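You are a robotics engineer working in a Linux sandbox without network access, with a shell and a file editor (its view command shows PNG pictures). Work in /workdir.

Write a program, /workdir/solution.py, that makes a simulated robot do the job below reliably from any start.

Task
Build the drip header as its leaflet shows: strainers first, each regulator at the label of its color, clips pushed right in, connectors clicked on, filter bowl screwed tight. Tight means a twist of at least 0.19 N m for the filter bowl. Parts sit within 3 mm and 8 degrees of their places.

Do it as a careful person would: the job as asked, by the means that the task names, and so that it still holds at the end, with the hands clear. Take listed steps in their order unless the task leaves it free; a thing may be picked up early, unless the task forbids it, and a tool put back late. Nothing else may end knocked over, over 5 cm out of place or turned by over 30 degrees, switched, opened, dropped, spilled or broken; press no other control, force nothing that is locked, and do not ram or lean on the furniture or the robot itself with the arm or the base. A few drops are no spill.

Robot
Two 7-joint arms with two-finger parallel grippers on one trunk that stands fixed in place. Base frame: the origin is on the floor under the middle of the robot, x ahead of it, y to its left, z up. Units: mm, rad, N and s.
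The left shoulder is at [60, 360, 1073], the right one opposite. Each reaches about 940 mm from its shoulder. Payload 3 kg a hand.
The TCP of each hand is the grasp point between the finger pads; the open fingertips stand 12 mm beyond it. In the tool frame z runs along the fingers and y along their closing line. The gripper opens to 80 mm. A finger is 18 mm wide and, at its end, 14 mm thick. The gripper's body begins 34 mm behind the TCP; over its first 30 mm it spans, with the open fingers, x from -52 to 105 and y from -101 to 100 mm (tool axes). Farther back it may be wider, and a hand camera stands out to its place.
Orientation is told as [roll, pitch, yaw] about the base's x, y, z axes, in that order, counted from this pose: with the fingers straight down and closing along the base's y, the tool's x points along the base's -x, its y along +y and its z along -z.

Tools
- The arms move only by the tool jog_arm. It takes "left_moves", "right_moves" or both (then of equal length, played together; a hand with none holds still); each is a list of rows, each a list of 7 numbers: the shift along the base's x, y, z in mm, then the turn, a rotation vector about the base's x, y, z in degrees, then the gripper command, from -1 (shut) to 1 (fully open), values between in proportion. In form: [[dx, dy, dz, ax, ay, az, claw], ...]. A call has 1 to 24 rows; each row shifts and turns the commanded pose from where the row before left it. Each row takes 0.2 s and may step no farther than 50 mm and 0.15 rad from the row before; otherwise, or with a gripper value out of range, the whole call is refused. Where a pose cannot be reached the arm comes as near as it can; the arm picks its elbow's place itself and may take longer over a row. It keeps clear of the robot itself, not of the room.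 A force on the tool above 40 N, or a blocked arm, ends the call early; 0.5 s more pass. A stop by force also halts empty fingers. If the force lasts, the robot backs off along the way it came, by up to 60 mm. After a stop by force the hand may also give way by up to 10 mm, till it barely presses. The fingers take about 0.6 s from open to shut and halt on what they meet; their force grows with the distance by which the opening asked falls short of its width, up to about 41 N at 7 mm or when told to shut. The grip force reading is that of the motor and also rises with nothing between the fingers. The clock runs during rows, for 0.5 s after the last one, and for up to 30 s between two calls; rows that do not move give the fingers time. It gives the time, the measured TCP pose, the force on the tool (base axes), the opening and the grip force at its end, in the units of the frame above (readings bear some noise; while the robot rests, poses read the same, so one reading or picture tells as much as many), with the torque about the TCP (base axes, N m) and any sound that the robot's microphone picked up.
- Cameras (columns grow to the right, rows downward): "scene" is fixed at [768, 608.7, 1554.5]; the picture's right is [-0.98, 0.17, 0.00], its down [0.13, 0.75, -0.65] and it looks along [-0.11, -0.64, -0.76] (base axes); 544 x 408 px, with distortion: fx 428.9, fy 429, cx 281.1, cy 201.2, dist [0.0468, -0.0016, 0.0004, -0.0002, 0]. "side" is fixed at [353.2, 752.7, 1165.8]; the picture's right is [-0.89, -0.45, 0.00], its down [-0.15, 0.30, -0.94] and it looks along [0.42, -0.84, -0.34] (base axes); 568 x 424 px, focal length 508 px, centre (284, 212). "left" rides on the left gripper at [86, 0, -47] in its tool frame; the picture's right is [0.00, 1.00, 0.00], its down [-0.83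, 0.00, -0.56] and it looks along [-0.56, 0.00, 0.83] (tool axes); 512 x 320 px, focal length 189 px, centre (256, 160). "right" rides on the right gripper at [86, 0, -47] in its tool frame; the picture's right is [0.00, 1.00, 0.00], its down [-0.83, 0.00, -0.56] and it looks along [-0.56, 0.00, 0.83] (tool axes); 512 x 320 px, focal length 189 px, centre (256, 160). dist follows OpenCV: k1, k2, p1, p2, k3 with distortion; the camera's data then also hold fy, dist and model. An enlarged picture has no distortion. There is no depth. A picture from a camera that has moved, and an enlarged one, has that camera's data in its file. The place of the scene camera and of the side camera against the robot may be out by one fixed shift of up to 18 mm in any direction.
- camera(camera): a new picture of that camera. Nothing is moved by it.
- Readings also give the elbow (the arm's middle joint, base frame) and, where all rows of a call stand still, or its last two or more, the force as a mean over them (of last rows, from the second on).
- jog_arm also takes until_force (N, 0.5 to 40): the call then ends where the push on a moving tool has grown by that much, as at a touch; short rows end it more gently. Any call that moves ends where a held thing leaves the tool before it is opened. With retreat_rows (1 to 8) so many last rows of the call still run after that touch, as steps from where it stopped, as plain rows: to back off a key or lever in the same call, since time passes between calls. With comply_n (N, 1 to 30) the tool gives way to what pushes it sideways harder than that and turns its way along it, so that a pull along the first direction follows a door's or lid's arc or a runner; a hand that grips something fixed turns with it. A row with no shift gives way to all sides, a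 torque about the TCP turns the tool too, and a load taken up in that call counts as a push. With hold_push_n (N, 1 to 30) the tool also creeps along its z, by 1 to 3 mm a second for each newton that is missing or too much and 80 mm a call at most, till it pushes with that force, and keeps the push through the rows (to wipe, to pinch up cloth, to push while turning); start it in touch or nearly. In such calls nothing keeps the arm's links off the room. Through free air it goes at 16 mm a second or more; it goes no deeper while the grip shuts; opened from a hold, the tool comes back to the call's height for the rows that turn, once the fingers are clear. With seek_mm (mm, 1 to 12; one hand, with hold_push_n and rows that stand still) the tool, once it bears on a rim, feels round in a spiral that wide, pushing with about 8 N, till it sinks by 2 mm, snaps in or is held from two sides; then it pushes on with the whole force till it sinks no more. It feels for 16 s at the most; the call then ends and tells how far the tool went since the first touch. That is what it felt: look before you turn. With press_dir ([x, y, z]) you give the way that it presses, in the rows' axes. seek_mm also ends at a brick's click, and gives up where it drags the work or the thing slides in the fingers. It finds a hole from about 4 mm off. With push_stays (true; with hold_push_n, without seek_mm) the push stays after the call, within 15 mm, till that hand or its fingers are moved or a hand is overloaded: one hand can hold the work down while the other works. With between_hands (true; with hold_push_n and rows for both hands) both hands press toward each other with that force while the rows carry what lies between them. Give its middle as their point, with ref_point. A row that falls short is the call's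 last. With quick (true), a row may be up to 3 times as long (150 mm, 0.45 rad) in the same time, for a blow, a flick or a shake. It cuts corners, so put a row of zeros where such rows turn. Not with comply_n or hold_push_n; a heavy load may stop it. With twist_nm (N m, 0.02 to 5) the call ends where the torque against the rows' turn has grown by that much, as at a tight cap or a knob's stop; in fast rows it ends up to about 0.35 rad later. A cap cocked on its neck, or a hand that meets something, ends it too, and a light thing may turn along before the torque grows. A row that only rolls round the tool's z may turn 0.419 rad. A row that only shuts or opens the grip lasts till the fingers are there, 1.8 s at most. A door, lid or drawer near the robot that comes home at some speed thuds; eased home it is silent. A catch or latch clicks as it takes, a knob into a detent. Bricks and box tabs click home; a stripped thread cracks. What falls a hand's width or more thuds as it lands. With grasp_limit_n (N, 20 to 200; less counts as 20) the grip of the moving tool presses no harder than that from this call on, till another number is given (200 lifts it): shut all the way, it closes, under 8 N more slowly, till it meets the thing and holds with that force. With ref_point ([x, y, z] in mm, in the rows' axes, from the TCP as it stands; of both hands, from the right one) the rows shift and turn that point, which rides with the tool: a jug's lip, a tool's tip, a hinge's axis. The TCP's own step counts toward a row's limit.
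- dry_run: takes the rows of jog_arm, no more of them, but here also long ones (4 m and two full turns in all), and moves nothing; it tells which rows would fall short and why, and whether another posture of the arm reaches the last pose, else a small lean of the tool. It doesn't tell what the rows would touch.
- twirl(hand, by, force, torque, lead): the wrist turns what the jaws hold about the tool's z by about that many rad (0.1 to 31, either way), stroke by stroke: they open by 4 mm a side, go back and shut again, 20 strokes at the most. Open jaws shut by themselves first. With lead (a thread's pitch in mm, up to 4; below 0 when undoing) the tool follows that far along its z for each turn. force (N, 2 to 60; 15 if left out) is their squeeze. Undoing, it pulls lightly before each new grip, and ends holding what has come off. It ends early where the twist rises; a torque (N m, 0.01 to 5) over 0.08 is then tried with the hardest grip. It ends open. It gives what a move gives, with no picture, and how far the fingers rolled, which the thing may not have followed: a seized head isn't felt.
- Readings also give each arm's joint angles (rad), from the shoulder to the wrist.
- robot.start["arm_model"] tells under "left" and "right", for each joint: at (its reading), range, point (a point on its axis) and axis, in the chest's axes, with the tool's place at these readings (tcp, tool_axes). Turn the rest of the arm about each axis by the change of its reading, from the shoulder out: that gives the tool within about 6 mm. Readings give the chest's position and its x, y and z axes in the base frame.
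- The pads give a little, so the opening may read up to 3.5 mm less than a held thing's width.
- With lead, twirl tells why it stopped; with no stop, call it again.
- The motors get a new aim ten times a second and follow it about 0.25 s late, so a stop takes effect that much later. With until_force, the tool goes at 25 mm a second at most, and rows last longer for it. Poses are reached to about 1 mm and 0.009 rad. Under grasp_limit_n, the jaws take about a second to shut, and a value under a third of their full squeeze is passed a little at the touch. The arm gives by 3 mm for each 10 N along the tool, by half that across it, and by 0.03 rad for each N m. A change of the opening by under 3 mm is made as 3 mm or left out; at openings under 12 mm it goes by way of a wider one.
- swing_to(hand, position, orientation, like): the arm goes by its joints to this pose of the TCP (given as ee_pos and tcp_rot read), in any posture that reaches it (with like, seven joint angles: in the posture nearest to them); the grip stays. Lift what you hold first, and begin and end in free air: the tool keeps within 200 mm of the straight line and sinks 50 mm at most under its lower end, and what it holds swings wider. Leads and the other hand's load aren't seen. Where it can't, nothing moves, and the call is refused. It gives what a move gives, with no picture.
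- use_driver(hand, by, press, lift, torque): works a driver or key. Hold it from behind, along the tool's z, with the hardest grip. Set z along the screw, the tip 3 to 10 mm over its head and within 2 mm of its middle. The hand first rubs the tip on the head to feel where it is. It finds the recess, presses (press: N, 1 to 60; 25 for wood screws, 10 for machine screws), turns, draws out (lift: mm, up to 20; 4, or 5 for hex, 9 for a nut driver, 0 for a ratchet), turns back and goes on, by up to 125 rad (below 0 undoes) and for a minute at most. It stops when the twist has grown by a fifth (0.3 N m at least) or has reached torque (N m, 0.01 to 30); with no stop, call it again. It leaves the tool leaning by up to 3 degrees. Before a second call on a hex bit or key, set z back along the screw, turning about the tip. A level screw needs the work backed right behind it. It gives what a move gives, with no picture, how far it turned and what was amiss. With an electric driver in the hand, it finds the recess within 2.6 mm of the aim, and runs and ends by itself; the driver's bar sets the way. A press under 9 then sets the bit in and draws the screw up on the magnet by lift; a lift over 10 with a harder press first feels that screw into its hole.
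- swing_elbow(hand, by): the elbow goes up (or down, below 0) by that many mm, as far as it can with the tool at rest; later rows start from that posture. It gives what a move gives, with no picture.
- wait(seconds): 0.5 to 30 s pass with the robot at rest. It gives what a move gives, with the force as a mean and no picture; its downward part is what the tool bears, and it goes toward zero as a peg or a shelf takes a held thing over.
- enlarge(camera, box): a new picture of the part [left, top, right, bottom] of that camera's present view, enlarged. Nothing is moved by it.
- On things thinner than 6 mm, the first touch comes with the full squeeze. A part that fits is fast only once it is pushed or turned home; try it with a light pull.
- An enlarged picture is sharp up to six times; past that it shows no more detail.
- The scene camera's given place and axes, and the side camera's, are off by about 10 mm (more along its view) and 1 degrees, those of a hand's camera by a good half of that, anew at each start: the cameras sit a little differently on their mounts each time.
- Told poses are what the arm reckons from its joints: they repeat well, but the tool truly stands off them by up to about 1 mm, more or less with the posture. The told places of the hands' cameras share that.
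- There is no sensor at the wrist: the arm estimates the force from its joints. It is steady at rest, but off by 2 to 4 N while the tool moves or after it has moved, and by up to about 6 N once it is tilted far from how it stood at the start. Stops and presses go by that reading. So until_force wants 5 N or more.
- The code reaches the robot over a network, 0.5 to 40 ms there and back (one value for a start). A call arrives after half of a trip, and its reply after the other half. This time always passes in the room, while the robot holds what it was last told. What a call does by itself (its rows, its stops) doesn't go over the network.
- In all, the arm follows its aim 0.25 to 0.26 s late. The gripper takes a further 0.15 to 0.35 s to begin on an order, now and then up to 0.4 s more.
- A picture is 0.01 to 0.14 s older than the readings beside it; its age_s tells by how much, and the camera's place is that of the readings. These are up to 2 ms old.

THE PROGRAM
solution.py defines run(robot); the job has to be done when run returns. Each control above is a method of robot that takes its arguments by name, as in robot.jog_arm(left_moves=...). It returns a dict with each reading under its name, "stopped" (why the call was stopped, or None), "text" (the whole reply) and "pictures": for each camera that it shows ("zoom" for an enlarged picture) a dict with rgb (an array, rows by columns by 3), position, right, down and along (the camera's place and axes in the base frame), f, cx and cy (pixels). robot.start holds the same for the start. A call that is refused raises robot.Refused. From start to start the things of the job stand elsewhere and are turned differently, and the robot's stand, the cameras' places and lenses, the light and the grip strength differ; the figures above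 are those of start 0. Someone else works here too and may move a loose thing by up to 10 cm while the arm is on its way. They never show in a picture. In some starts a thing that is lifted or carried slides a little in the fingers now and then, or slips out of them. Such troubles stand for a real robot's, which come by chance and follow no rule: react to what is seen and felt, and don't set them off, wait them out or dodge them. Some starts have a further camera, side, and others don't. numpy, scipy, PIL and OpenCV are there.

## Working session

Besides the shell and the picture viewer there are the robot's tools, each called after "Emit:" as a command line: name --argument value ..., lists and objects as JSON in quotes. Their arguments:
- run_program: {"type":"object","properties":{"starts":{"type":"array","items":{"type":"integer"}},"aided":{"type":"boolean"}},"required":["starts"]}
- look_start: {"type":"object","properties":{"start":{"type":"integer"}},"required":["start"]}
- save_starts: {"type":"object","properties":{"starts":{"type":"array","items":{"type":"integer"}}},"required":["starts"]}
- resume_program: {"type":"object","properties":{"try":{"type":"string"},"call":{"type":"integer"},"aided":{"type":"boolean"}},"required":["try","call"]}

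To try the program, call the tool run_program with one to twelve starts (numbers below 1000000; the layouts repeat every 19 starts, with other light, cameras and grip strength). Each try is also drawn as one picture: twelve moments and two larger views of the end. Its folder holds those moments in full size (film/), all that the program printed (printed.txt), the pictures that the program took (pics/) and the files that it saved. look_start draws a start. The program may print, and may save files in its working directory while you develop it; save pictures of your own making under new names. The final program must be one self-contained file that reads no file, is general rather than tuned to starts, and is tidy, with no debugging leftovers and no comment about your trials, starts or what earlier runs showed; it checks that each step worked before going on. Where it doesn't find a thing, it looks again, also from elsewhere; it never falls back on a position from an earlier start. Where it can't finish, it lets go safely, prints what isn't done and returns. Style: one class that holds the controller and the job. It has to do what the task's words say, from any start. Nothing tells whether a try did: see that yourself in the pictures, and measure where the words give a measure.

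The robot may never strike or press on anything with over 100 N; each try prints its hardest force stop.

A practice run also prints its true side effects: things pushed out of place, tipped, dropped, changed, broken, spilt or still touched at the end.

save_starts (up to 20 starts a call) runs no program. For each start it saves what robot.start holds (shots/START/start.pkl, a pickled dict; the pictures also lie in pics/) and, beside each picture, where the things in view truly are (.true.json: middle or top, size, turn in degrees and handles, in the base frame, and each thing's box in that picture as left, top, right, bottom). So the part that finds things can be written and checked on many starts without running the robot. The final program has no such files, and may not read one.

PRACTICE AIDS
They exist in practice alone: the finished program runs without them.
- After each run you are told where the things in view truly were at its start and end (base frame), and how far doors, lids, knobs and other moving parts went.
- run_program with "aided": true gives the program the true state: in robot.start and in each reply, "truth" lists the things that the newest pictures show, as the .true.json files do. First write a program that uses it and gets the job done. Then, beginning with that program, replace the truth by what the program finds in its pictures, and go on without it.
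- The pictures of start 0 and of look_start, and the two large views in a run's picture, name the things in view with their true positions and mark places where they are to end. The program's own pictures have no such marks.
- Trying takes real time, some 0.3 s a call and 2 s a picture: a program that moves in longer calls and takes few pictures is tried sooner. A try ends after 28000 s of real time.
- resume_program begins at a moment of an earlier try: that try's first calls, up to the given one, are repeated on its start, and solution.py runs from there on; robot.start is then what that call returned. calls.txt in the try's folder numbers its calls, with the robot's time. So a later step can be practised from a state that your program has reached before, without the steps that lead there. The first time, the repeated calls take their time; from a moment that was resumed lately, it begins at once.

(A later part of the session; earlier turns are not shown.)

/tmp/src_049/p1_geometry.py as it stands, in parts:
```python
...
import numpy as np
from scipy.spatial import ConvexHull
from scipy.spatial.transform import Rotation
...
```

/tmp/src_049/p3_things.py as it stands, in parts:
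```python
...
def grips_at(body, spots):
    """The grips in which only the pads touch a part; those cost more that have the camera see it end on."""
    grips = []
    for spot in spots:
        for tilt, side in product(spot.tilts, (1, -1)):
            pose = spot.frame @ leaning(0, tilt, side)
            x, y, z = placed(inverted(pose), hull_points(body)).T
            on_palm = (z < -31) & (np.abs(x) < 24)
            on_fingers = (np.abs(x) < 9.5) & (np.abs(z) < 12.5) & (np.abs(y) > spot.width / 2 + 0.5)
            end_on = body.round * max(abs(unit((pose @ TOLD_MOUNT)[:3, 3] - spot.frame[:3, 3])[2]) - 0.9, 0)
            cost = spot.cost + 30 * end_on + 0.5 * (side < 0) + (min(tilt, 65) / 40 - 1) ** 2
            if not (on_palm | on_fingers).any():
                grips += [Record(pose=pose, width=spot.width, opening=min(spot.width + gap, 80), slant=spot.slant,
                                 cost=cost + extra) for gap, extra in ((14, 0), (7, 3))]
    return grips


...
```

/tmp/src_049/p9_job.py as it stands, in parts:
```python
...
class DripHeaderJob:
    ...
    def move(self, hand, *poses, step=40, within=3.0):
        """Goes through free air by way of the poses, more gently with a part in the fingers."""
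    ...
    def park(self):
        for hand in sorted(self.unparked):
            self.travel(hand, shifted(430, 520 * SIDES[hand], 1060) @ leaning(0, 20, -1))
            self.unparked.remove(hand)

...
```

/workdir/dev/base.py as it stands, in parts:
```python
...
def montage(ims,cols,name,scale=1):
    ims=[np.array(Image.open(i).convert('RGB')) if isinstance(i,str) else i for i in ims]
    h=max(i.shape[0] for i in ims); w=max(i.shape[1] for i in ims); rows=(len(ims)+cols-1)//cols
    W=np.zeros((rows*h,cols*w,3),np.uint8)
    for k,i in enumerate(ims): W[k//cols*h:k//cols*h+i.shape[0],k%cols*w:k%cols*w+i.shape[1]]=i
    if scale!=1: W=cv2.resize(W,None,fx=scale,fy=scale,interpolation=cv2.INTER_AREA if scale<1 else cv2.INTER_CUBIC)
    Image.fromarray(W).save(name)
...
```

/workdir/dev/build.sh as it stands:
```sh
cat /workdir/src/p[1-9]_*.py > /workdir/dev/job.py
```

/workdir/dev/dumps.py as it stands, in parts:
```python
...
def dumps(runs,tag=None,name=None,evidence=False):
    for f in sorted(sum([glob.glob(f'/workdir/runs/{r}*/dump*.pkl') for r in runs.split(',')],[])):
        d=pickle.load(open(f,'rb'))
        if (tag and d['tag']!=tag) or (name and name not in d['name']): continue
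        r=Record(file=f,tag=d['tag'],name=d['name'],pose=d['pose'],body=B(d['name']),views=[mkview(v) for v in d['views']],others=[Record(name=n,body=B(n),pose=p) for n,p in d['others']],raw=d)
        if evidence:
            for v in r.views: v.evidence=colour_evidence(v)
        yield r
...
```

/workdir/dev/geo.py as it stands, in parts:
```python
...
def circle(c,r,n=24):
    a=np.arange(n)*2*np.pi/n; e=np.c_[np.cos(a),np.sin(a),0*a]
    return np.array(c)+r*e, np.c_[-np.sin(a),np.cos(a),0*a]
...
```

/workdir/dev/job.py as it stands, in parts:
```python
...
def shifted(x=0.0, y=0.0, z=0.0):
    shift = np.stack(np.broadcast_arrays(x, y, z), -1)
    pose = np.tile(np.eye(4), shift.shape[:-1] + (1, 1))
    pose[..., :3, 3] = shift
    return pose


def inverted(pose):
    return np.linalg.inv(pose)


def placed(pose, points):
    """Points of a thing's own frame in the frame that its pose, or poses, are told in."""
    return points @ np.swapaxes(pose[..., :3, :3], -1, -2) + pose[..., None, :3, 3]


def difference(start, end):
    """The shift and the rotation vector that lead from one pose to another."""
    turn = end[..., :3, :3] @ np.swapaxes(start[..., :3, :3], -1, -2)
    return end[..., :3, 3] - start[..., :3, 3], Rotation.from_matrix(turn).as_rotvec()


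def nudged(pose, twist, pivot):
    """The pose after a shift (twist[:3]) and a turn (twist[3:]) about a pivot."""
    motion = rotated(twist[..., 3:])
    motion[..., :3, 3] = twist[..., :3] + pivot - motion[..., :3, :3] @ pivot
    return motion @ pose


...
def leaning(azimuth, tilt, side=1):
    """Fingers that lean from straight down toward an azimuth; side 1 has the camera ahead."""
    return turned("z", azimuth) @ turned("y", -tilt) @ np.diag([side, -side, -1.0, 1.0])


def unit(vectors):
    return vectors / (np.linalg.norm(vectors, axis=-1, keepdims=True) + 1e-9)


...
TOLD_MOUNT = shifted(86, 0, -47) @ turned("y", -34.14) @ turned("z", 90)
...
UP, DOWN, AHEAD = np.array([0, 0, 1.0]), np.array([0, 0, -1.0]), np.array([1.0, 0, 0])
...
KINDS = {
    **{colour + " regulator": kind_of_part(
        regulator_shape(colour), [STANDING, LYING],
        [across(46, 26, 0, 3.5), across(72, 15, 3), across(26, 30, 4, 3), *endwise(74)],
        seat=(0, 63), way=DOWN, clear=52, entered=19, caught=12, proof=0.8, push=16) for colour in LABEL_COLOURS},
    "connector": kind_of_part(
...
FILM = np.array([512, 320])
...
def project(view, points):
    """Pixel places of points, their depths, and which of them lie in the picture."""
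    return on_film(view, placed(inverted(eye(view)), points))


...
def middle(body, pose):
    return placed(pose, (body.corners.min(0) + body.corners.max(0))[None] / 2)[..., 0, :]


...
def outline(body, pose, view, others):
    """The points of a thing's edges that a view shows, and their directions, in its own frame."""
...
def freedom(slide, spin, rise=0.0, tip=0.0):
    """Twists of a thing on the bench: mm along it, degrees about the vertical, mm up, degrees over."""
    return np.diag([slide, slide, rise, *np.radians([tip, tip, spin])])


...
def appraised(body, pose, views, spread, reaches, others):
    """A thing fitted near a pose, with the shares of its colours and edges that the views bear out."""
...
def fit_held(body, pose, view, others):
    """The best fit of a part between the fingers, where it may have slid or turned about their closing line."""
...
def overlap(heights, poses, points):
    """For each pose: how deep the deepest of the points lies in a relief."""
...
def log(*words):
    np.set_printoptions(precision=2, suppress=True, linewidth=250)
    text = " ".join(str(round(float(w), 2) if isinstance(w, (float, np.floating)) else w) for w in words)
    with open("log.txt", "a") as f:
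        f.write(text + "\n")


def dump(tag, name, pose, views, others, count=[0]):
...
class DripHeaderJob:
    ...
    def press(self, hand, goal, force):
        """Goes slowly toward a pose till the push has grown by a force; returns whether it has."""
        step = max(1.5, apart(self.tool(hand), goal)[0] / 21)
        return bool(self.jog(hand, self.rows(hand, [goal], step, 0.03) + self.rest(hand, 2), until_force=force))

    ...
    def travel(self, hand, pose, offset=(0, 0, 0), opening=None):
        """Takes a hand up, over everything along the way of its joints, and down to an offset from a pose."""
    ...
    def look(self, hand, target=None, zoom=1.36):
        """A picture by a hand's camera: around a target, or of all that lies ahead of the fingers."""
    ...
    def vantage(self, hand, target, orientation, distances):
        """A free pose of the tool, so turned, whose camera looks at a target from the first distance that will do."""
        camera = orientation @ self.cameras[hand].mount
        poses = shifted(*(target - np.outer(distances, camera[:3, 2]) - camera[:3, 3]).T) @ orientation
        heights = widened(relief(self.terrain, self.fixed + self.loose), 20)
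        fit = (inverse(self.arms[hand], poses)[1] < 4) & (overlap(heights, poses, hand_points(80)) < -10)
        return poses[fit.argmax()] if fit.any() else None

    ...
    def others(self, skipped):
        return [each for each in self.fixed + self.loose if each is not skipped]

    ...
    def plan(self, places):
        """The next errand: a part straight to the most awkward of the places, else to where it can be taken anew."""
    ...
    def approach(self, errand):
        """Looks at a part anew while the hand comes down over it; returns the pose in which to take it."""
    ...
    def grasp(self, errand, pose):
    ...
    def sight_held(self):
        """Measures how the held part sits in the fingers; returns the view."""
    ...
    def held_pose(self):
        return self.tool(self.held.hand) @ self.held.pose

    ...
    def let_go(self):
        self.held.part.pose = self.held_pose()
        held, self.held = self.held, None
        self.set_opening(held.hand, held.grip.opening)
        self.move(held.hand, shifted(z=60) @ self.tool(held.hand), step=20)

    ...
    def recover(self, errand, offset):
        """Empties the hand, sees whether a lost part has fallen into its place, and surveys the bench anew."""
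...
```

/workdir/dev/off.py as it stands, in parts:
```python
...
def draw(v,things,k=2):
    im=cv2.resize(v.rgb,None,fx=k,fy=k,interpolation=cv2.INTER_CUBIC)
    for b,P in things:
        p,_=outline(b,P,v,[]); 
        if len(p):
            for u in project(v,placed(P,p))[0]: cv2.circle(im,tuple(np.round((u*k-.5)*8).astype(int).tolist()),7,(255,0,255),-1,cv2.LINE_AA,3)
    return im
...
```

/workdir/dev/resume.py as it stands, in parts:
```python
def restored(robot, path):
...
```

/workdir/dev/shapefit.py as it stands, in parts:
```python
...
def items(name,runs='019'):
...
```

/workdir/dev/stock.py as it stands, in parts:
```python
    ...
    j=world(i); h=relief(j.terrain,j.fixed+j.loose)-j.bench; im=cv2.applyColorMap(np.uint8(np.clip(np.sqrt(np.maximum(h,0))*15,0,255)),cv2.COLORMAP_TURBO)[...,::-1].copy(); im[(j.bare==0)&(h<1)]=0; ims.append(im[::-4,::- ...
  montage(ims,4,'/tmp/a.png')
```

```bash
cd /workdir && cat dev/exp.sh dev/resume.py; awk '$2>1135 && $2<1200' runs/050_start108/calls.txt | tr '\n' ';'; ls runs/050_start108/state11*
```

```text
# usage: exp.sh experiment.py  (solution.py = job + loader + experiment)
sh /workdir/dev/build.sh; cat /workdir/dev/job.py /workdir/dev/resume.py $1 > /workdir/solution.py


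def restored(robot, path):
    s = pickle.load(open(path, "rb"))
    start = dict(pickle.load(open("/workdir/shots/0/start.pkl", "rb")))
    j = DripHeaderJob(Record(Refused=RuntimeError,start=start))
    j.robot, j.readings = robot, dict(robot.start)
    j.troubles = (RuntimeError, robot.Refused)
    for h, a in s["arms"].items():
        arm = j.arms[h]
        vars(arm).update(a)
        arm.keys = pose_keys(forward(arm, arm.postures)[0])
        arm.handicaps = np.float32(0.5 * (arm.keys ** 2).sum(1) + 0.06 * arm.postures[:, 4] ** 2)
    j.fixed = [Record(name=n, pose=p, body=header_shape(LABEL_COLOURS)) if n == "header" else Record(name=n, pose=p, body=RACK) if n == "rack" else thing(n, p) for n, p in s["fixed"]]
    j.loose = [thing(n, p) for n, p in s["loose"]]
    j.header, j.headers, j.cameras, j.places = j.fixed[0], s["headers"], s["cameras"], s["places"]
    j.bench = j.header.pose[2, 3]
    j.bare = np.kron(s["bare"], np.ones((5, 5))).astype(np.float32)
    j.terrain = (np.kron(s["terrain"].astype(np.float32), np.ones((5, 5))) + j.bench).astype(np.float32)
    j.unparked, j.openings, j.surveyed = s["unparked"], s["openings"], True
    return j
582 1135.8 s jog_arm;583 1135.8 s enlarge;584 1142.0 s jog_arm;585 1147.4 s jog_arm;586 1147.4 s enlarge;587 1148.7 s jog_arm;588 1148.7 s enlarge;589 1149.9 s jog_arm;590 1150.8 s jog_arm;591 1151.8 s jog_arm;592 1156.9 s jog_arm;593 1158.6 s jog_arm;594 1160.2 s jog_arm;595 1162.3 s jog_arm;596 1164.8 s jog_arm;597 1165.8 s jog_arm;598 1165.8 s enlarge;599 1170.8 s jog_arm;600 1171.8 s jog_arm;601 1172.7 s jog_arm;602 1177.9 s jog_arm;603 1180.0 s jog_arm;604 1180.0 s enlarge;605 1182.1 s jog_arm;606 1183.0 s jog_arm;607 1184.0 s jog_arm;608 1189.2 s jog_arm;609 1191.3 s jog_arm;610 1191.3 s enlarge;611 1193.6 s jog_arm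;612 1194.5 s jog_arm;613 1195.5 s jog_arm;runs/050_start108/state1135.pkl
```

```bash
cd /workdir && cat > /tmp/e.py <<'E'


def run(robot):
    j = restored(robot, "/workdir/runs/050_start108/state1135.pkl")
    j.readings.update(robot.wait(seconds=0.5))
    j.openings["left"] = 0
    j.unparked = {"left", "right"}
    tool = j.tool("left")
    print(tool)
    target = tool[:3, 3] + (0, 0, -35)
    for az, tilt in ((70, 50), (50, 50), (90, 60)):
        pose = j.vantage("right", target, leaning(az, tilt, -1), range(260, 420, 20))
        print(az, tilt, None if pose is None else pose[:3, 3])
        if pose is not None:
            j.travel("right", pose)
            v = j.look("right", target, 3)
            dump("side", "bowl", tool, [v], [])
    robot.enlarge(camera="scene", box=[200, 120, 380, 255])
E
sh dev/exp.sh /tmp/e.py
```

```text
(no output)
```

Emit:
resume_program --try "runs/050_start108" --call 598

```text
start 108: the program ran to its end; ended at 1177 s after 10 calls; force stops 0; side effects: drip bowl is still touched; picture: runs/051_start108/film.png
truly, at the start (base frame, mm): mesh strainer middle [578.0, 133.0, 769.0], turned -64.0 degrees; green flow regulator middle [845.0, -456.0, 777.0], turned 134.0 degrees; locking clip middle [655.0, 55.0, 749.0], turned -34.0 degrees; mesh strainer middle [632.0, 155.0, 769.0], turned 136.0 degrees; red flow regulator middle [723.0, -318.0, 781.0], turned -90.0 degrees; locking clip middle [640.0, -19.0, 749.0], turned -110.0 degrees; mesh strainer middle [582.0, 194.0, 769.0], turned -128.0 degrees; yellow flow regulator middle [819.0, -379.0, 777.0], turned -103.0 degrees; locking clip middle [559.0, -69.0, 749.0], turned -28.0 degrees; mesh strainer middle [679.0, 372.0, 769.0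], turned 67.0 degrees; blue flow regulator middle [785.0, -496.0, 777.0], turned -10.0 degrees; locking clip middle [652.0, -172.0, 749.0], turned -57.0 degrees; filter screen middle [695.0, 229.0, 770.0], turned -127.0 degrees; hose connector middle [642.0, -287.0, 753.0], turned 54.0 degrees; hose connector middle [638.0, -352.0, 753.0], turned 6.0 degrees; hose connector middle [587.0, -485.0, 753.0], turned -18.0 degrees
truly, at the end (base frame, mm): mesh strainer middle [775.0, -200.0, 813.0], turned 151.0 degrees; green flow regulator middle [775.0, -6.0, 840.0], turned 84.0 degrees; locking clip middle [762.0, -136.0, 825.0], turned -89.0 degrees; mesh strainer middle [775.0, -5.0, 813.0], turned 112.0 degrees; red flow regulator middle [774.0, -70.0, 840.0], turned 141.0 degrees; locking clip middle [762.0, -5.0, 825.0], turned -90.0 degrees; mesh strainer middle [775.0, -70.0, 813.0], turned 39.0 degrees; yellow flow regulator middle [775.0, -135.0, 840.0], turned -72.0 degrees; locking clip middle [763.0, -70.0, 825.0], turned -89.0 degrees; mesh strainer middle [775.0, -136.0, 813.0], turned -149.0 degrees; blue flow regulator middle [776.0, -200.0, 840.0], turned 6.0 degrees; locking clip middle [763.0, -200.0, 825.0], turned -90.0 degrees; filter screen middle [775.0, 85.0, 838.0], turned 180.0 degrees; hose connector middle [776.0, -200.0, 881.0], turned -159.0 degrees; hose connector middle [775.0, -5.0, 881.0], turned 119.0 degrees; hose connector middle [775.0, -70.0, 881.0], turned 101.0 degrees
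[[ 7.66501020e-01 -3.43417824e-01  5.42715750e-01  7.74500000e+02]
 [-2.83790776e-01 -9.39165302e-01 -1.93471785e-01  8.45000000e+01]
 [ 5.76141460e-01 -5.72140325e-03 -8.17329972e-01  9.49500000e+02]
 [ 0.00000000e+00  0.00000000e+00  0.00000000e+00  1.00000000e+00]]
70 50 [715.20889498 -69.42587367 972.79840627]
50 50 [666.13883676 -39.8642554  972.79840627]
90 60 [ 771.16693761 -167.78369263  936.88556807]
```

```bash
cd /workdir && cat > /tmp/a.py <<'E'
from dumps import *
S=list(dumps('051_start108','side','bowl',True)); H=next(dumps('050_start108','held','bowl',True))
v=H.views[0]; body=H.body
fit=fit_held(body,H.pose,v,H.others)
ax=v.tool[:3,:3].T
def rep(n,P): print(n,ax@(middle(body,P)-middle(body,H.pose)),np.degrees(ax@difference(H.pose,P)[1]),'foot',P[:3,3])
rep('own',fit.pose); print(fit.edges)
views=[s.views[0] for s in S]
best=max([appraised(body,nudged(fit.pose,np.r_[0,0,0,np.radians(a)*ax[1]],v.tool[:3,3]),views,freedom(3,0,3,5),(4,3,2,1.5,1,1),[]) for a in range(-9,10,3)],key=lambda f:f.edges)
rep('side',best.pose); print(best.edges)
ims=[cv2.resize(draw(w,[(body,P)],3),(768,480),interpolation=cv2.INTER_AREA) for w in views for P in (fit.pose,best.pose)]
montage(ims,2,'/tmp/a.png')
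E
dev/py /tmp/a.py; grep -n "def draw" -A12 dev/off.py
```

```text
own [-5.36 -0.09 11.18] [-0.18 -5.67 -0.13] foot [773.5   85.85 868.45]
0.7037037037037037
side [-4.45 -0.77 11.11] [-1.12  0.25 -0.74] foot [778.25  83.95 868.87]
0.5907590759075908
18:def draw(v,things,k=2):
19-    im=cv2.resize(v.rgb,None,fx=k,fy=k,interpolation=cv2.INTER_CUBIC)
20-    for b,P in things:
21-        p,_=outline(b,P,v,[]); 
22-        if len(p):
23-            for u in project(v,placed(P,p))[0]: cv2.circle(im,tuple(np.round((u*k-.5)*8).astype(int).tolist()),7,(255,0,255),-1,cv2.LINE_AA,3)
24-    return im
25-def truth(i):
26-    T={}
27-    for c in('scene','side','left','right'):
28-        import glob
29-        for f in glob.glob(f'/workdir/shots/{i}/**/*{c}*.true.json',recursive=True):
30-            d=json.load(open(f)); d=d['things'] if isinstance(d,dict) else d
```

View /tmp/a.png

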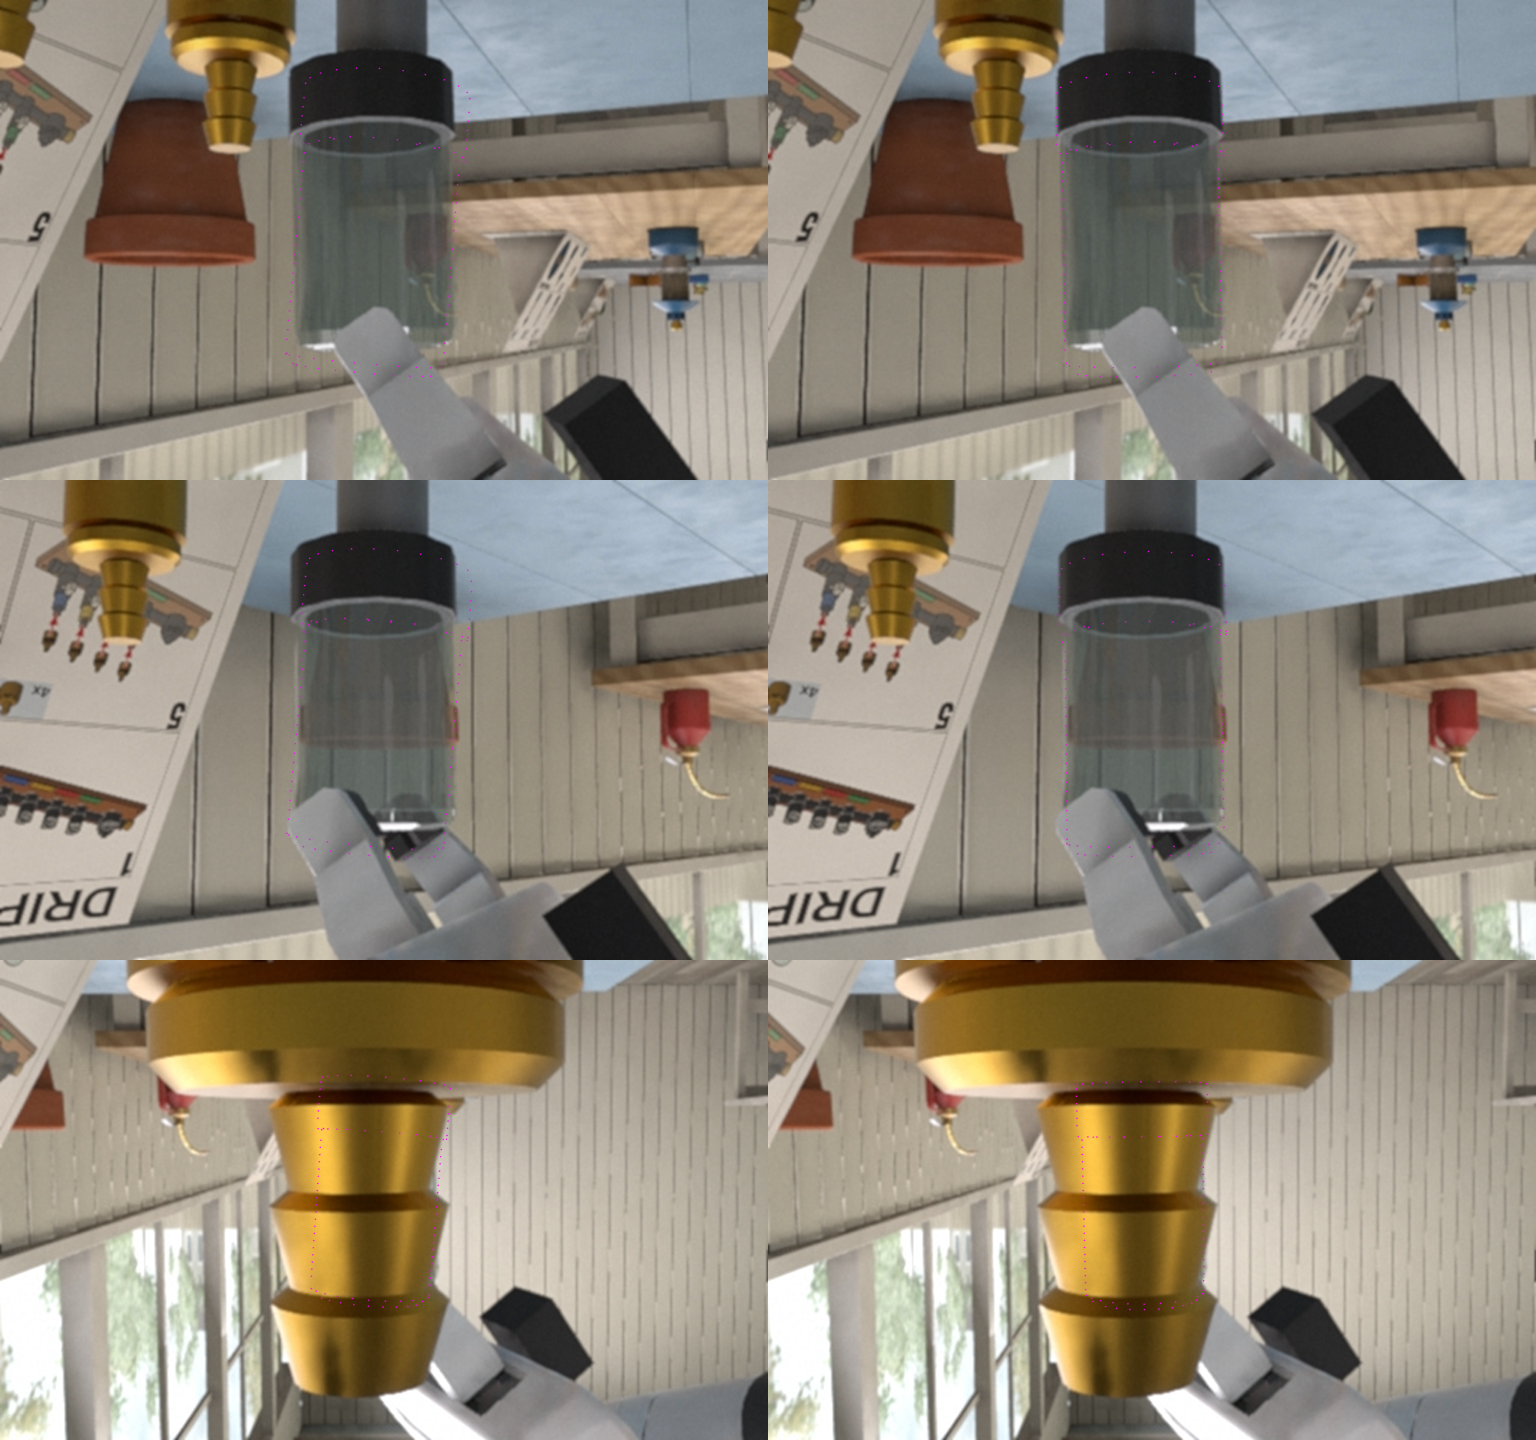

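```bash
cd /workdir && python3 - <<'E'
import re
p='src/p3_things.py'; s=open(p).read()
old='''            end_on = body.round * max(abs(unit((pose @ TOLD_MOUNT)[:3, 3] - spot.frame[:3, 3])[2]) - 0.9, 0)
            cost = spot.cost + 30 * end_on + 0.5 * (side < 0) + (min(tilt, 65) / 40 - 1) ** 2
'''
new='''            off_axis = np.hypot(*(pose @ TOLD_MOUNT)[:2, 3]) / (1.5 * body.corners[:, 0].max() + 24)
            end_on = body.round * max(1 - off_axis, 0)
            cost = spot.cost + 4 * end_on + 0.5 * (side < 0) + (min(tilt, 65) / 40 - 1) ** 2
'''
assert old in s; open(p,'w').write(s.replace(old,new))
E
grep -n "def travel" -A24 src/p9_job.py; cat dev/plans.py | head -70
```

```text
84:    def travel(self, hand, pose, offset=(0, 0, 0), opening=None):
85-        """Takes a hand up, over everything along the way of its joints, and down to an offset from a pose."""
86-        if hand not in self.unparked:
87-            self.park()
88-        self.unparked.add(hand)
89-        opening = self.openings[hand] if opening is None else opening
90-        arm, start, goal = self.arms[hand], self.tool(hand), shifted(*offset) @ pose
91-        postures = np.linspace(self.readings[hand + "_joint angles"], inverse(arm, pose[None])[0][0], 50)
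92-        path = shifted(*np.linspace(0, offset, 50).T) @ forward(arm, postures)[0]
93-        path[0], path[-1] = start, goal
94-        bulk = hand_points(max(self.readings[hand + "_opening"], opening))
95-        if self.held and self.held.hand == hand:
96-            bulk = np.r_[bulk, placed(self.held.pose, self.held.body.corners)]
97-        heights = widened(relief(self.terrain, self.fixed + self.loose), 20)
98-        level = (path[:, 2, 3] + overlap(heights, path, bulk)).max() + 18
99-        path[:, 2, 3] = np.maximum(np.linspace(start[2, 3], goal[2, 3], len(path)), level)
100-        if level > start[2, 3] + 1:
101-            self.move(hand, path[0])
102-        self.openings[hand] = opening
103-        self.move(hand, *path[1:])
104-        if level > goal[2, 3] + 1:
105-            self.move(hand, goal)
106-
107-    def park(self):
108-        for hand in sorted(self.unparked):
from stock import *
def desc(T):
    z=T[:3,2]; return f'{np.degrees(np.arctan2(z[1],z[0])):.0f}/{np.degrees(np.arccos(-z[2])):.0f}{"^" if T[2,0]>0 else "v"}'
def gd(g): z=g.pose[:3,2]; return f'{g.pose[2,3]:.0f}:{np.degrees(np.arctan2(z[0],-z[2])):.0f}{"^" if g.pose[1,1]<0 else "v"}'
def why(j,pl):
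    s=''
    for p in j.loose:
        if p.name in [q.name for q in pl]:
            c=j.holds(p.kind,p.pose[None],j.reliefs(p))[0][0].min(0); s+=f'{p.name} {middle(p.body,p.pose).round()} {p.pose[:3,2 if p.body.round else 0]} '+' '.join(f'{gd(p.kind.grips[g])}={c[g]:.1f}' for g in np.argsort(c)[:6] if c[g]<99)+';'
    for q in pl:
        k=KINDS[q.name]; c=j.holds(k,(j.header.pose@q.seat)[None],j.reliefs())[0][0].min(0); s+=f' goal {q.seat[1,3]} '+' '.join(f'{gd(k.grips[g])}={c[g]:.1f}' for g in np.argsort(c)[:6] if c[g]<99)
    return s
def sim(i):
    j=world(i); out=[]; t0=time.time()
    for n in range(40):
        if not j.places: break
        pl=[p for p in j.places if p.step==j.places[0].step]
        try: e=j.plan(pl)
        except RuntimeError as x: out.append('\n  FAIL '+why(j,pl)+'\n'); j.places=[p for p in j.places if p.step!=pl[0].step]; continue
        if e.cost>6 or not e.place: out.append(f'{e.part.name[:5]}{"" if e.place else "*"+e.deed.__name__} {e.hand[0]} {e.cost:.1f} w{e.grip.width:.0f} {desc(e.pick)}>{desc(e.drop)}')
        e.part.pose=e.target if e.deed==j.drag else e.drop@inverted(e.grip.pose)
        if e.place:
            j.places=[p for p in j.places if p is not e.place]; j.loose=[p for p in j.loose if p is not e.part]; e.part.pose=j.header.pose@e.place.seat; j.fixed.append(e.part)
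    if j.fixed[-1].name=='bowl':
        h,T=j.stroke_for(j.fixed[-1]); out.append(f'stroke {h} {desc(T[0])} {desc(T[-1])}')
    return f'{i} {time.time()-t0:.0f}s '+' | '.join(out)
if __name__=='__main__':
  with Pool(2) as p:
    for r in p.imap(sim,[int(a) for a in sys.argv[1:]] or range(19)): print(r,flush=True)
```

```bash
cd /workdir && python3 - <<'E'
p='src/p9_job.py'; s=open(p).read()
old=s[s.index('        level = (path[:, 2, 3] + overlap(heights, path, bulk)).max() + 18'):s.index('    def park(self):')]
new='''        needs = maximum_filter1d(path[:, 2, 3] + overlap(heights, path, bulk) + 18, 9)
        arch = np.minimum(np.maximum.accumulate(needs), np.maximum.accumulate(needs[::-1])[::-1])
        path[:, 2, 3] = np.maximum(np.linspace(start[2, 3], goal[2, 3], len(path)), arch)
        if arch[0] > start[2, 3] + 1:
            self.move(hand, path[0])
        self.openings[hand] = opening
        self.move(hand, *path[1:])
        if arch[-1] > goal[2, 3] + 1:
            self.move(hand, goal)

'''
s=s.replace(old,new).replace('"""Takes a hand up, over everything along the way of its joints, and down to an offset from a pose."""','"""Takes a hand along the way of its joints to an offset from a pose, in a low arch over everything."""')
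open(p,'w').write(s)
p='src/p1_geometry.py'; s=open(p).read()
s=s.replace('from scipy.spatial import ConvexHull','from scipy.ndimage import maximum_filter1d\nfrom scipy.spatial import ConvexHull'); open(p,'w').write(s)
E
sed -i 's/if e.cost>6 or not e.place:/if e.cost>6 or not e.place or e.part.name=="bowl":/' dev/plans.py; time dev/py dev/plans.py
```

```text
0 35s conne*set_down r 9.4 w27 -14/25^>-60/25^ | bowl*set_down l 11.8 w52 -31/25v>-150/25v | bowl r 0.8 w48 30/45^>-20/45v | stroke left -5/20v -85/20v
1 31s clip*set_down r 3.2 w12 0/0v>0/0v | clip*set_down l 7.4 w23 125/20^>120/20^ | clip*drag r -1.0 w0 -10/25v>-10/25v | bowl l 1.7 w48 -14/25^>-90/65v | stroke left -5/20v -85/20v
2 40s clip*set_down r 3.2 w12 0/0v>0/0v | bowl*set_down l 4.0 w48 -13/0v>-30/0v | bowl l 0.6 w48 -120/55^>-10/35v | stroke left 120/20^ 40/20^
3 44s conne*set_down r 8.6 w44 7/10v>-120/0^ | bowl l 1.0 w48 -26/35^>-100/55v | stroke left -5/20v -85/20v
4 45s clip*set_down r 8.4 w23 0/0v>0/0v | bowl*set_down l 4.6 w48 -167/0v>180/0v | bowl l 0.6 w48 90/55^>-20/35v | stroke left -5/20v -85/20v
5 49s clip*set_down l 4.4 w12 -15/20v>-0/20v | clip*drag l -2.8 w0 160/10^>160/10^ | conne*set_down l 3.2 w27 37/25^>120/25^ | bowl l 0.3 w48 -3/20^>-20/20^ | stroke left -5/20v -85/20v
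6 36s clip*set_down l 7.3 w23 -10/35^>120/35^ | bowl l 1.1 w48 10/35^>-100/55v | stroke left -5/20v -85/20v
7 44s yello*set_down r 9.4 w74 -19/10^>-30/20v | bowl l 0.3 w48 -7/20^>-20/20^ | stroke left -5/20v -85/20v
8 37s clip*set_down l 6.9 w12 44/40^>-150/40^ | bowl l 1.2 w48 33/25^>-90/65v | stroke left -5/20v -85/20v
9 36s clip*set_down r 7.9 w12 -41/40^>-120/40^ | conne*set_down l 16.5 w44 -36/40^>-60/0v | bowl l 3.7 w48 120/25^>-90/65v | stroke left -5/20v -85/20v
10 33s clip*set_down l 4.1 w12 0/0v>0/nanv | bowl l 0.3 w48 -6/20^>-20/20^ | stroke left -5/20v -85/20v
11 39s clip*set_down r 7.3 w23 7/35^>-60/35^ | clip*set_down r 7.4 w23 -9/35^>30/35^ | bowl l 0.3 w48 -5/20^>-10/20^ | stroke left -5/20v -85/20v
12 46s green*set_down r 2.5 w26 7/20^>30/20^ | conne*set_down r 6.0 w44 -7/0^>-150/0^ | yello*set_down r 7.2 w15 68/0v>150/0v | clip*set_down l 3.1 w12 0/0v>0/0v | clip*set_down r 7.4 w23 6/20^>-120/20^ | conne*set_down r 3.1 w27 120/0v>60/0v | bowl l 0.3 w48 30/20^>90/20^ | stroke left -5/20v -85/20v
13 42s bowl l 0.3 w48 -5/20^>-20/20^ | stroke left -5/20v -85/20v
14 53s strai*set_down l 2.1 w7 -121/35^>-20/35^ | yello*drag r 17.9 w80 10/45^>10/45^ | yello*set_down r 9.7 w74 -0/40^>180/0^ | clip*set_down r 3.3 w12 0/0v>0/0v | clip*set_down l 7.4 w23 -12/20^>-120/20^ | conne*set_down r 7.2 w27 94/25^>-60/25^ | conne*set_down r 14.3 w44 -16/0^>-30/0^ | bowl*set_down l 8.0 w52 -78/25^>90/25^ | bowl l 0.7 w48 -90/45^>-20/45v | stroke left 0/45v -75/45v
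15 36s yello r 7.5 w15 7/45v>30/45v | green r 7.7 w15 37/55v>30/55v | clip*set_down r 4.4 w12 43/20v>30/20v | clip*set_down r 7.4 w23 10/35^>30/35^ | conne l 10.9 w27 -26/25v>20/65^ | bowl l 1.0 w48 -50/45^>-20/45v | stroke left -5/20v -85/20v
16 40s red r*set_down r 14.3 w30 67/0v>150/0v | clip*set_down r 7.4 w23 21/35^>120/35^ | conne r 6.5 w27 7/25v>-10/65^ | conne*set_down r 3.3 w27 79/25^>150/25^ | bowl l 0.9 w48 -83/45^>-110/45v | stroke left -5/20v -85/20v
17 37s bowl*set_down l 4.0 w48 116/0v>-30/0v | bowl l 0.6 w48 -120/55^>-10/35v | stroke left 120/20^ 40/20^
18 38s bowl*set_down l 7.6 w52 -55/45^>60/45^ | bowl l 0.7 w48 -120/55^>-20/35v | stroke left -5/20v -85/20v/workdir/dev/plans.py:3: RuntimeWarning: invalid value encountered in arccos
  z=T[:3,2]; return f'{np.degrees(np.arctan2(z[1],z[0])):.0f}/{np.degrees(np.arccos(-z[2])):.0f}{"^" if T[2,0]>0 else "v"}'

real	6m41.064s
user	12m29.510s
sys	0m4.950s
```

```bash
cd /workdir && cat > /tmp/e.py <<'E'


def run(robot):
    j = restored(robot, "/workdir/runs/050_start108/state1135.pkl")
    j.readings.update(robot.wait(seconds=0.5))
    kind = KINDS["bowl"]
    every = kind.grips
    for tilt, side, slide in ((20, 1, 17), (20, 1, 10), (35, -1, 17), (45, -1, 15), (35, 1, 17)):
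        want = shifted(z=68) @ leaning(0, tilt, side)
        kind.grips = [g for g in every if np.allclose(g.pose, want)]
        e = j.plan(j.places)
        log("CASE", tilt, side, slide, e.deed.__name__, e.cost)
        if not e.place:
            continue
        part = e.part
        home = part.pose.copy()
        pick = j.approach(e)
        true = part.pose.copy()
        part.pose = shifted(z=slide) @ part.pose
        j.grasp(e, shifted(z=slide) @ pick)
        truly = inverted(j.tool(e.hand)) @ true
        j.loose = []
        j.move(e.hand, shifted(z=45) @ j.tool(e.hand), step=8)
        j.travel(e.hand, shifted(z=20) @ e.drop, (kind.short - kind.clear) * kind.way)
        j.sight_held()
        tool = j.tool(e.hand)
        log(" foot error", (tool @ j.held.pose - tool @ truly)[:3, 3], "tilt", np.degrees(np.arccos(j.held.pose[:3, 2] @ truly[:3, 2])))
        j.held.pose = truly
        j.travel(e.hand, shifted(z=slide) @ pick, 25 * UP)
        j.press(e.hand, shifted(z=slide - 0.5) @ pick, 6)
        j.let_go()
        j.loose = [part]
        part.pose = true
E
sh dev/exp.sh /tmp/e.py
```

```text
(no output)
```

Emit:
resume_program --try "runs/050_start108" --call 583

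```text
start 108: the program crashed; ended at 1157 s after 11 calls; force stops 0; side effects: none; picture: runs/052_start108/film.png
truly, at the start (base frame, mm): mesh strainer middle [578.0, 133.0, 769.0], turned -64.0 degrees; green flow regulator middle [845.0, -456.0, 777.0], turned 134.0 degrees; locking clip middle [655.0, 55.0, 749.0], turned -34.0 degrees; mesh strainer middle [632.0, 155.0, 769.0], turned 136.0 degrees; red flow regulator middle [723.0, -318.0, 781.0], turned -90.0 degrees; locking clip middle [640.0, -19.0, 749.0], turned -110.0 degrees; mesh strainer middle [582.0, 194.0, 769.0], turned -128.0 degrees; yellow flow regulator middle [819.0, -379.0, 777.0], turned -103.0 degrees; locking clip middle [559.0, -69.0, 749.0], turned -28.0 degrees; mesh strainer middle [679.0, 372.0, 769.0], turned 67.0 degrees; blue flow regulator middle [785.0, -496.0, 777.0], turned -10.0 degrees; locking clip middle [652.0, -172.0, 749.0], turned -57.0 degrees; filter screen middle [695.0, 229.0, 770.0], turned -127.0 degrees; hose connector middle [642.0, -287.0, 753.0], turned 54.0 degrees; hose connector middle [638.0, -352.0, 753.0], turned 6.0 degrees; hose connector middle [587.0, -485.0, 753.0], turned -18.0 degrees
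truly, at the end (base frame, mm): mesh strainer middle [775.0, -200.0, 813.0], turned 151.0 degrees; green flow regulator middle [775.0, -6.0, 840.0], turned 84.0 degrees; locking clip middle [762.0, -136.0, 825.0], turned -89.0 degrees; mesh strainer middle [775.0, -5.0, 813.0], turned 112.0 degrees; red flow regulator middle [774.0, -70.0, 840.0], turned 141.0 degrees; locking clip middle [762.0, -5.0, 825.0], turned -90.0 degrees; mesh strainer middle [775.0, -70.0, 813.0], turned 39.0 degrees; yellow flow regulator middle [775.0, -135.0, 840.0], turned -72.0 degrees; locking clip middle [763.0, -70.0, 825.0], turned -89.0 degrees; mesh strainer middle [775.0, -136.0, 813.0], turned -149.0 degrees; blue flow regulator middle [776.0, -200.0, 840.0], turned 6.0 degrees; locking clip middle [763.0, -200.0, 825.0], turned -90.0 degrees; filter screen middle [775.0, 85.0, 838.0], turned 180.0 degrees; hose connector middle [776.0, -200.0, 881.0], turned -159.0 degrees; hose connector middle [775.0, -5.0, 881.0], turned 119.0 degrees; hose connector middle [775.0, -70.0, 881.0], turned 101.0 degrees
Traceback (most recent call last):
  File "solution.py", line 1561, in run
    j.move(e.hand, shifted(z=45) @ j.tool(e.hand), step=8)
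    ~~~~~~^^^^^^^^^^^^^^^^^^^^^^^^^^^^^^^^^^^^^^^^^^^^^^^^
  File "solution.py", line 921, in move
    require(not stop, f"the {hand} arm was stopped: {stop}")
    ~~~~~~~^^^^^^^^^^^^^^^^^^^^^^^^^^^^^^^^^^^^^^^^^^^^^^^^^
  File "solution.py", line 18, in require
    raise RuntimeError(trouble)
RuntimeError: the left arm was stopped: stopped in row 5 (left hand): the held thing left the tool; the commanded pose is now the measured one
```

```bash
cd /workdir && cut -c1-200 runs/052*/log.txt
```

```text
CASE 20 1 17 insert 0.25
 hover [-0.34 -0.29 -0.46] [-0. -0. -0.] 0.51 0.9
 hover [-0.16 -0.07 -0.61] [-0.   -0.   -0.01] 0.55 0.88
 grip 48.1 36.9
  stop 1157.0 stopped in row 5 (left hand): the held thing left the tool; the commanded pose is now the measured one {} 7 [ 0.   0.   7.5  0.   0.   0.  -1. ] [767.5 248.8 858.7] [ 0.34 -0.07 -0.94] [
```

```bash
cd /workdir && python3 - <<'E'
s=open('/tmp/e.py').read()
s=s.replace('((20, 1, 17), (20, 1, 10), (35, -1, 17), (45, -1, 15), (35, 1, 17))','((20, 1, 9), (35, -1, 9), (45, -1, 9), (55, -1, 9), (35, 1, 9))')
s=s.replace('        part = e.part\n','        part = e.part\n        try:\n            case(j, e, part, slide, kind)\n        except RuntimeError as x:\n            log("fail", x)\n            j.surveyed = False\n            kind.grips = every\n            j.recover(None, 0)\n\n\ndef case(j, e, part, slide, kind):\n    if True:\n')
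s=s.replace('j.move(e.hand, shifted(z=45)','j.move(e.hand, shifted(z=25)')
s=s.replace('(kind.short - kind.clear) * kind.way)','(kind.short - kind.clear) * kind.way)\n        dump("true", "bowl", j.tool(e.hand) @ truly, [j.look(e.hand, middle(part.body, j.held_pose()), 2)], j.others(None))').replace('shifted(z=20) @ e.drop','shifted(z=slide) @ e.drop')
open('/tmp/e.py','w').write(s)
E
sh dev/exp.sh /tmp/e.py
```

```text
(no output)
```

Emit:
resume_program --try "runs/050_start108" --call 583

```text
start 108: the program ran to its end; ended at 1319 s after 91 calls; force stops 0; side effects: none; picture: runs/053_start108/film.png
truly, at the start (base frame, mm): mesh strainer middle [578.0, 133.0, 769.0], turned -64.0 degrees; green flow regulator middle [845.0, -456.0, 777.0], turned 134.0 degrees; locking clip middle [655.0, 55.0, 749.0], turned -34.0 degrees; mesh strainer middle [632.0, 155.0, 769.0], turned 136.0 degrees; red flow regulator middle [723.0, -318.0, 781.0], turned -90.0 degrees; locking clip middle [640.0, -19.0, 749.0], turned -110.0 degrees; mesh strainer middle [582.0, 194.0, 769.0], turned -128.0 degrees; yellow flow regulator middle [819.0, -379.0, 777.0], turned -103.0 degrees; locking clip middle [559.0, -69.0, 749.0], turned -28.0 degrees; mesh strainer middle [679.0, 372.0, 769.0], turned 67.0 degrees; blue flow regulator middle [785.0, -496.0, 777.0], turned -10.0 degrees; locking clip middle [652.0, -172.0, 749.0], turned -57.0 degrees; filter screen middle [695.0, 229.0, 770.0], turned -127.0 degrees; hose connector middle [642.0, -287.0, 753.0], turned 54.0 degrees; hose connector middle [638.0, -352.0, 753.0], turned 6.0 degrees; hose connector middle [587.0, -485.0, 753.0], turned -18.0 degrees
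truly, at the end (base frame, mm): green flow regulator middle [775.0, -6.0, 840.0], turned 84.0 degrees; locking clip middle [762.0, -136.0, 825.0], turned -89.0 degrees; red flow regulator middle [774.0, -70.0, 840.0], turned 141.0 degrees; locking clip middle [762.0, -5.0, 825.0], turned -90.0 degrees; yellow flow regulator middle [775.0, -135.0, 840.0], turned -72.0 degrees; locking clip middle [763.0, -70.0, 825.0], turned -89.0 degrees; blue flow regulator middle [776.0, -200.0, 840.0], turned 6.0 degrees; locking clip middle [763.0, -200.0, 825.0], turned -90.0 degrees; filter screen middle [775.0, 85.0, 838.0], turned 180.0 degrees; hose connector middle [776.0, -200.0, 881.0], turned -159.0 degrees; hose connector middle [775.0, -5.0, 881.0], turned 119.0 degrees; hose connector middle [775.0, -70.0, 881.0], turned 101.0 degrees; hose connector middle [775.0, -135.0, 881.0], turned -160.0 degrees; filter bowl middle [770.0, 249.0, 782.0], turned -98.0 degrees; drip header leaflet middle [979.0, -50.0, 873.0], turned -88.0 degrees
```

```bash
cd /workdir && cut -c1-200 runs/053*/log.txt
```

```text
CASE 20 1 9 insert 0.25
 hover [-0.21 -0.03 -0.27] [-0.   -0.01 -0.  ] 0.6 0.93
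 hover [-0.18  0.06 -0.13] [-0.   -0.   -0.01] 0.61 0.91
 grip 48.5 36.8
 grip 48.5 37.1
 held [-1.4  -0.47  6.98] [ 0.1  -2.59  0.04] 0.75 0.47
 foot error [-0.46  1.31  1.89] tilt 2.57
CASE 35 -1 9 insert 0.56
 hover [-1.92 -0.24 -0.64] [0. 0. 0.] 0.5 0.98
 hover [ 0.44 -0.17 -0.84] [ 0.   -0.03 -0.  ] 0.49 0.93
 grip 48.1 36.9
 grip 48.1 37.2
 held [-0.25  0.44  2.1 ] [ 0.29  0.74 -0.2 ] 0.79 0.43
 foot error [ 1.36 -0.16  7.32] tilt 0.72
CASE 45 -1 9 insert 0.77
 hover [6.9  3.39 1.1 ] [-0.03 -0.   -0.  ] 0.4 0.83
 hover [2.86 2.68 1.73] [-0.04  0.04 -0.01] 0.47 0.77
 grip 47.7 37.3
 grip 47.7 37.0
 held [-2.09  0.21  0.13] [-0.16  0.12  0.16] 0.81 0.51
 foot error [ 0.15 -2.51 10.68] tilt 0.34
CASE 55 -1 9 insert 1.43
 hover [-4.33 -6.96 -0.02] [-0.01  0.01 -0.  ] 0.54 0.9
 hover [-5.52 -5.88 -0.46] [-0.    0.05 -0.01] 0.45 0.93
 grip 47.7 36.5
 grip 47.7 36.8
 held [-1.03  0.6   5.34] [ 0.11 -0.03 -0.15] 0.8 0.57
 foot error [-0.42 -4.44  6.77] tilt 0.19
CASE 35 1 9 insert 1.24
 hover [ 1.39  0.18 -0.55] [ 0.   -0.01  0.  ] 0.57 0.9
 hover [ 2.91  1.51 -1.36] [ 0.02 -0.03 -0.  ] 0.68 0.9
 grip 48.1 36.6
 grip 48.1 36.8
 held [-0.99 -0.65  4.38] [-0.05 -2.84 -0.03] 0.73 0.21
 foot error [-0.45  0.56  4.89] tilt 2.84
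```

```bash
cd /workdir && cat > /tmp/a.py <<'E'
from dumps import *
ims=[]
for r in dumps('053_start108','true','bowl',True):
    v=r.views[0]
    im=cv2.resize(v.rgb,None,fx=1.2,fy=1.2)
    p,_=outline(r.body,r.pose,v,r.others)
    for u in project(v,placed(r.pose,p))[0]: cv2.circle(im,tuple(np.round(u*1.2).astype(int).tolist()),2,(255,0,255),-1)
    ims.append(im)
montage(ims,2,'/tmp/a.png')
E
dev/py /tmp/a.py
```

```text
(no output)
```

View /tmp/a.png

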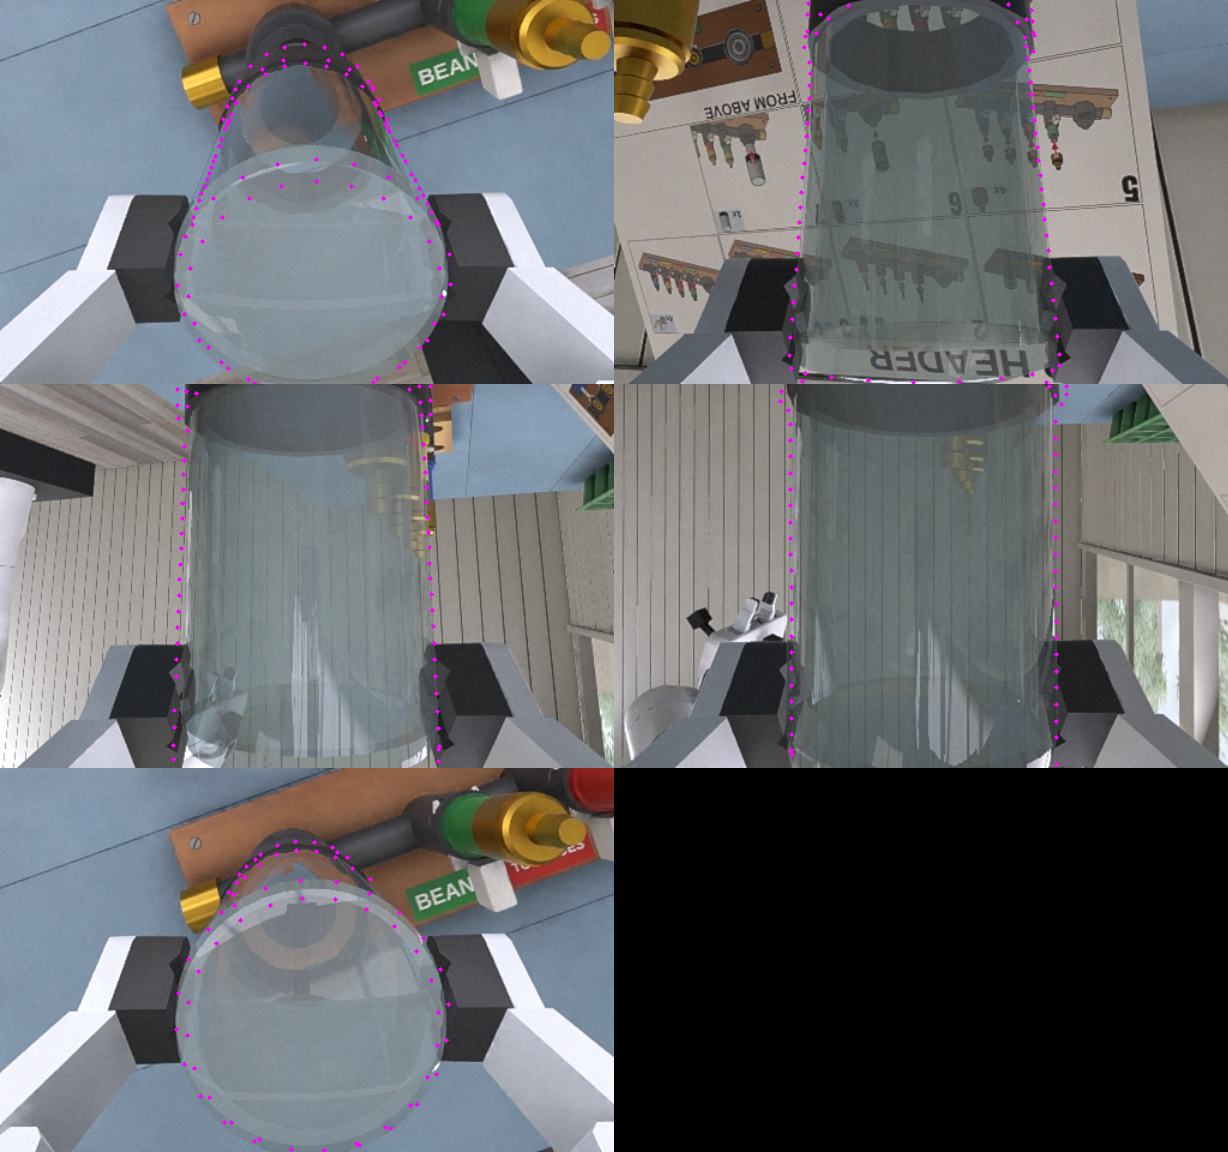

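```bash
cd /workdir && cat > /tmp/a.py <<'E'
from dumps import *
import collections
D=collections.defaultdict(list)
for r in dumps('050,048,043','held'):
    v=r.views[0]; P=placed(r.pose,r.body.corners)
    px=project(v,P)[0]
    full=Record(**{**vars(v),'f':189,'centre':FILM/2}); pf=project(full,P)[0]
    D[r.name.split()[-1]].append((px[:,1].min(),px[:,1].max(),pf[:,1].min(),pf[:,1].max(),np.ptp(pf[:,1]),np.ptp(pf[:,0]),v.tool[2,0]))
for k,v in D.items():
    v=np.array(v); print(k,len(v),'cut top',(v[:,0]<0).mean().round(2),'bottom',(v[:,1]>320).mean().round(2),'both',((v[:,0]<0)&(v[:,1]>320)).mean().round(2),'full rows',v[:,2].min().round(),v[:,3].max().round(),'height',np.percentile(v[:,4],[0,50,90,100]).round(),'width',v[:,5].max().round())
E
dev/py /tmp/a.py
```

```text
strainer 87 cut top 0.0 bottom 0.01 both 0.0 full rows 127.0 330.0 height [ 44.  60.  78. 125.] width 39.0
regulator 90 cut top 0.06 bottom 0.47 both 0.06 full rows 86.0 402.0 height [ 58. 108. 169. 224.] width 157.0
clip 105 cut top 0.0 bottom 0.06 both 0.0 full rows 123.0 315.0 height [ 44. 119. 139. 162.] width 129.0
connector 98 cut top 0.0 bottom 0.38 both 0.0 full rows 173.0 377.0 height [ 52. 103. 127. 145.] width 127.0
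screen 21 cut top 0.0 bottom 0.43 both 0.0 full rows 186.0 381.0 height [ 93. 109. 142. 168.] width 110.0
bowl 37 cut top 0.49 bottom 0.76 both 0.49 full rows 47.0 429.0 height [109. 199. 265. 367.] width 155.0
```

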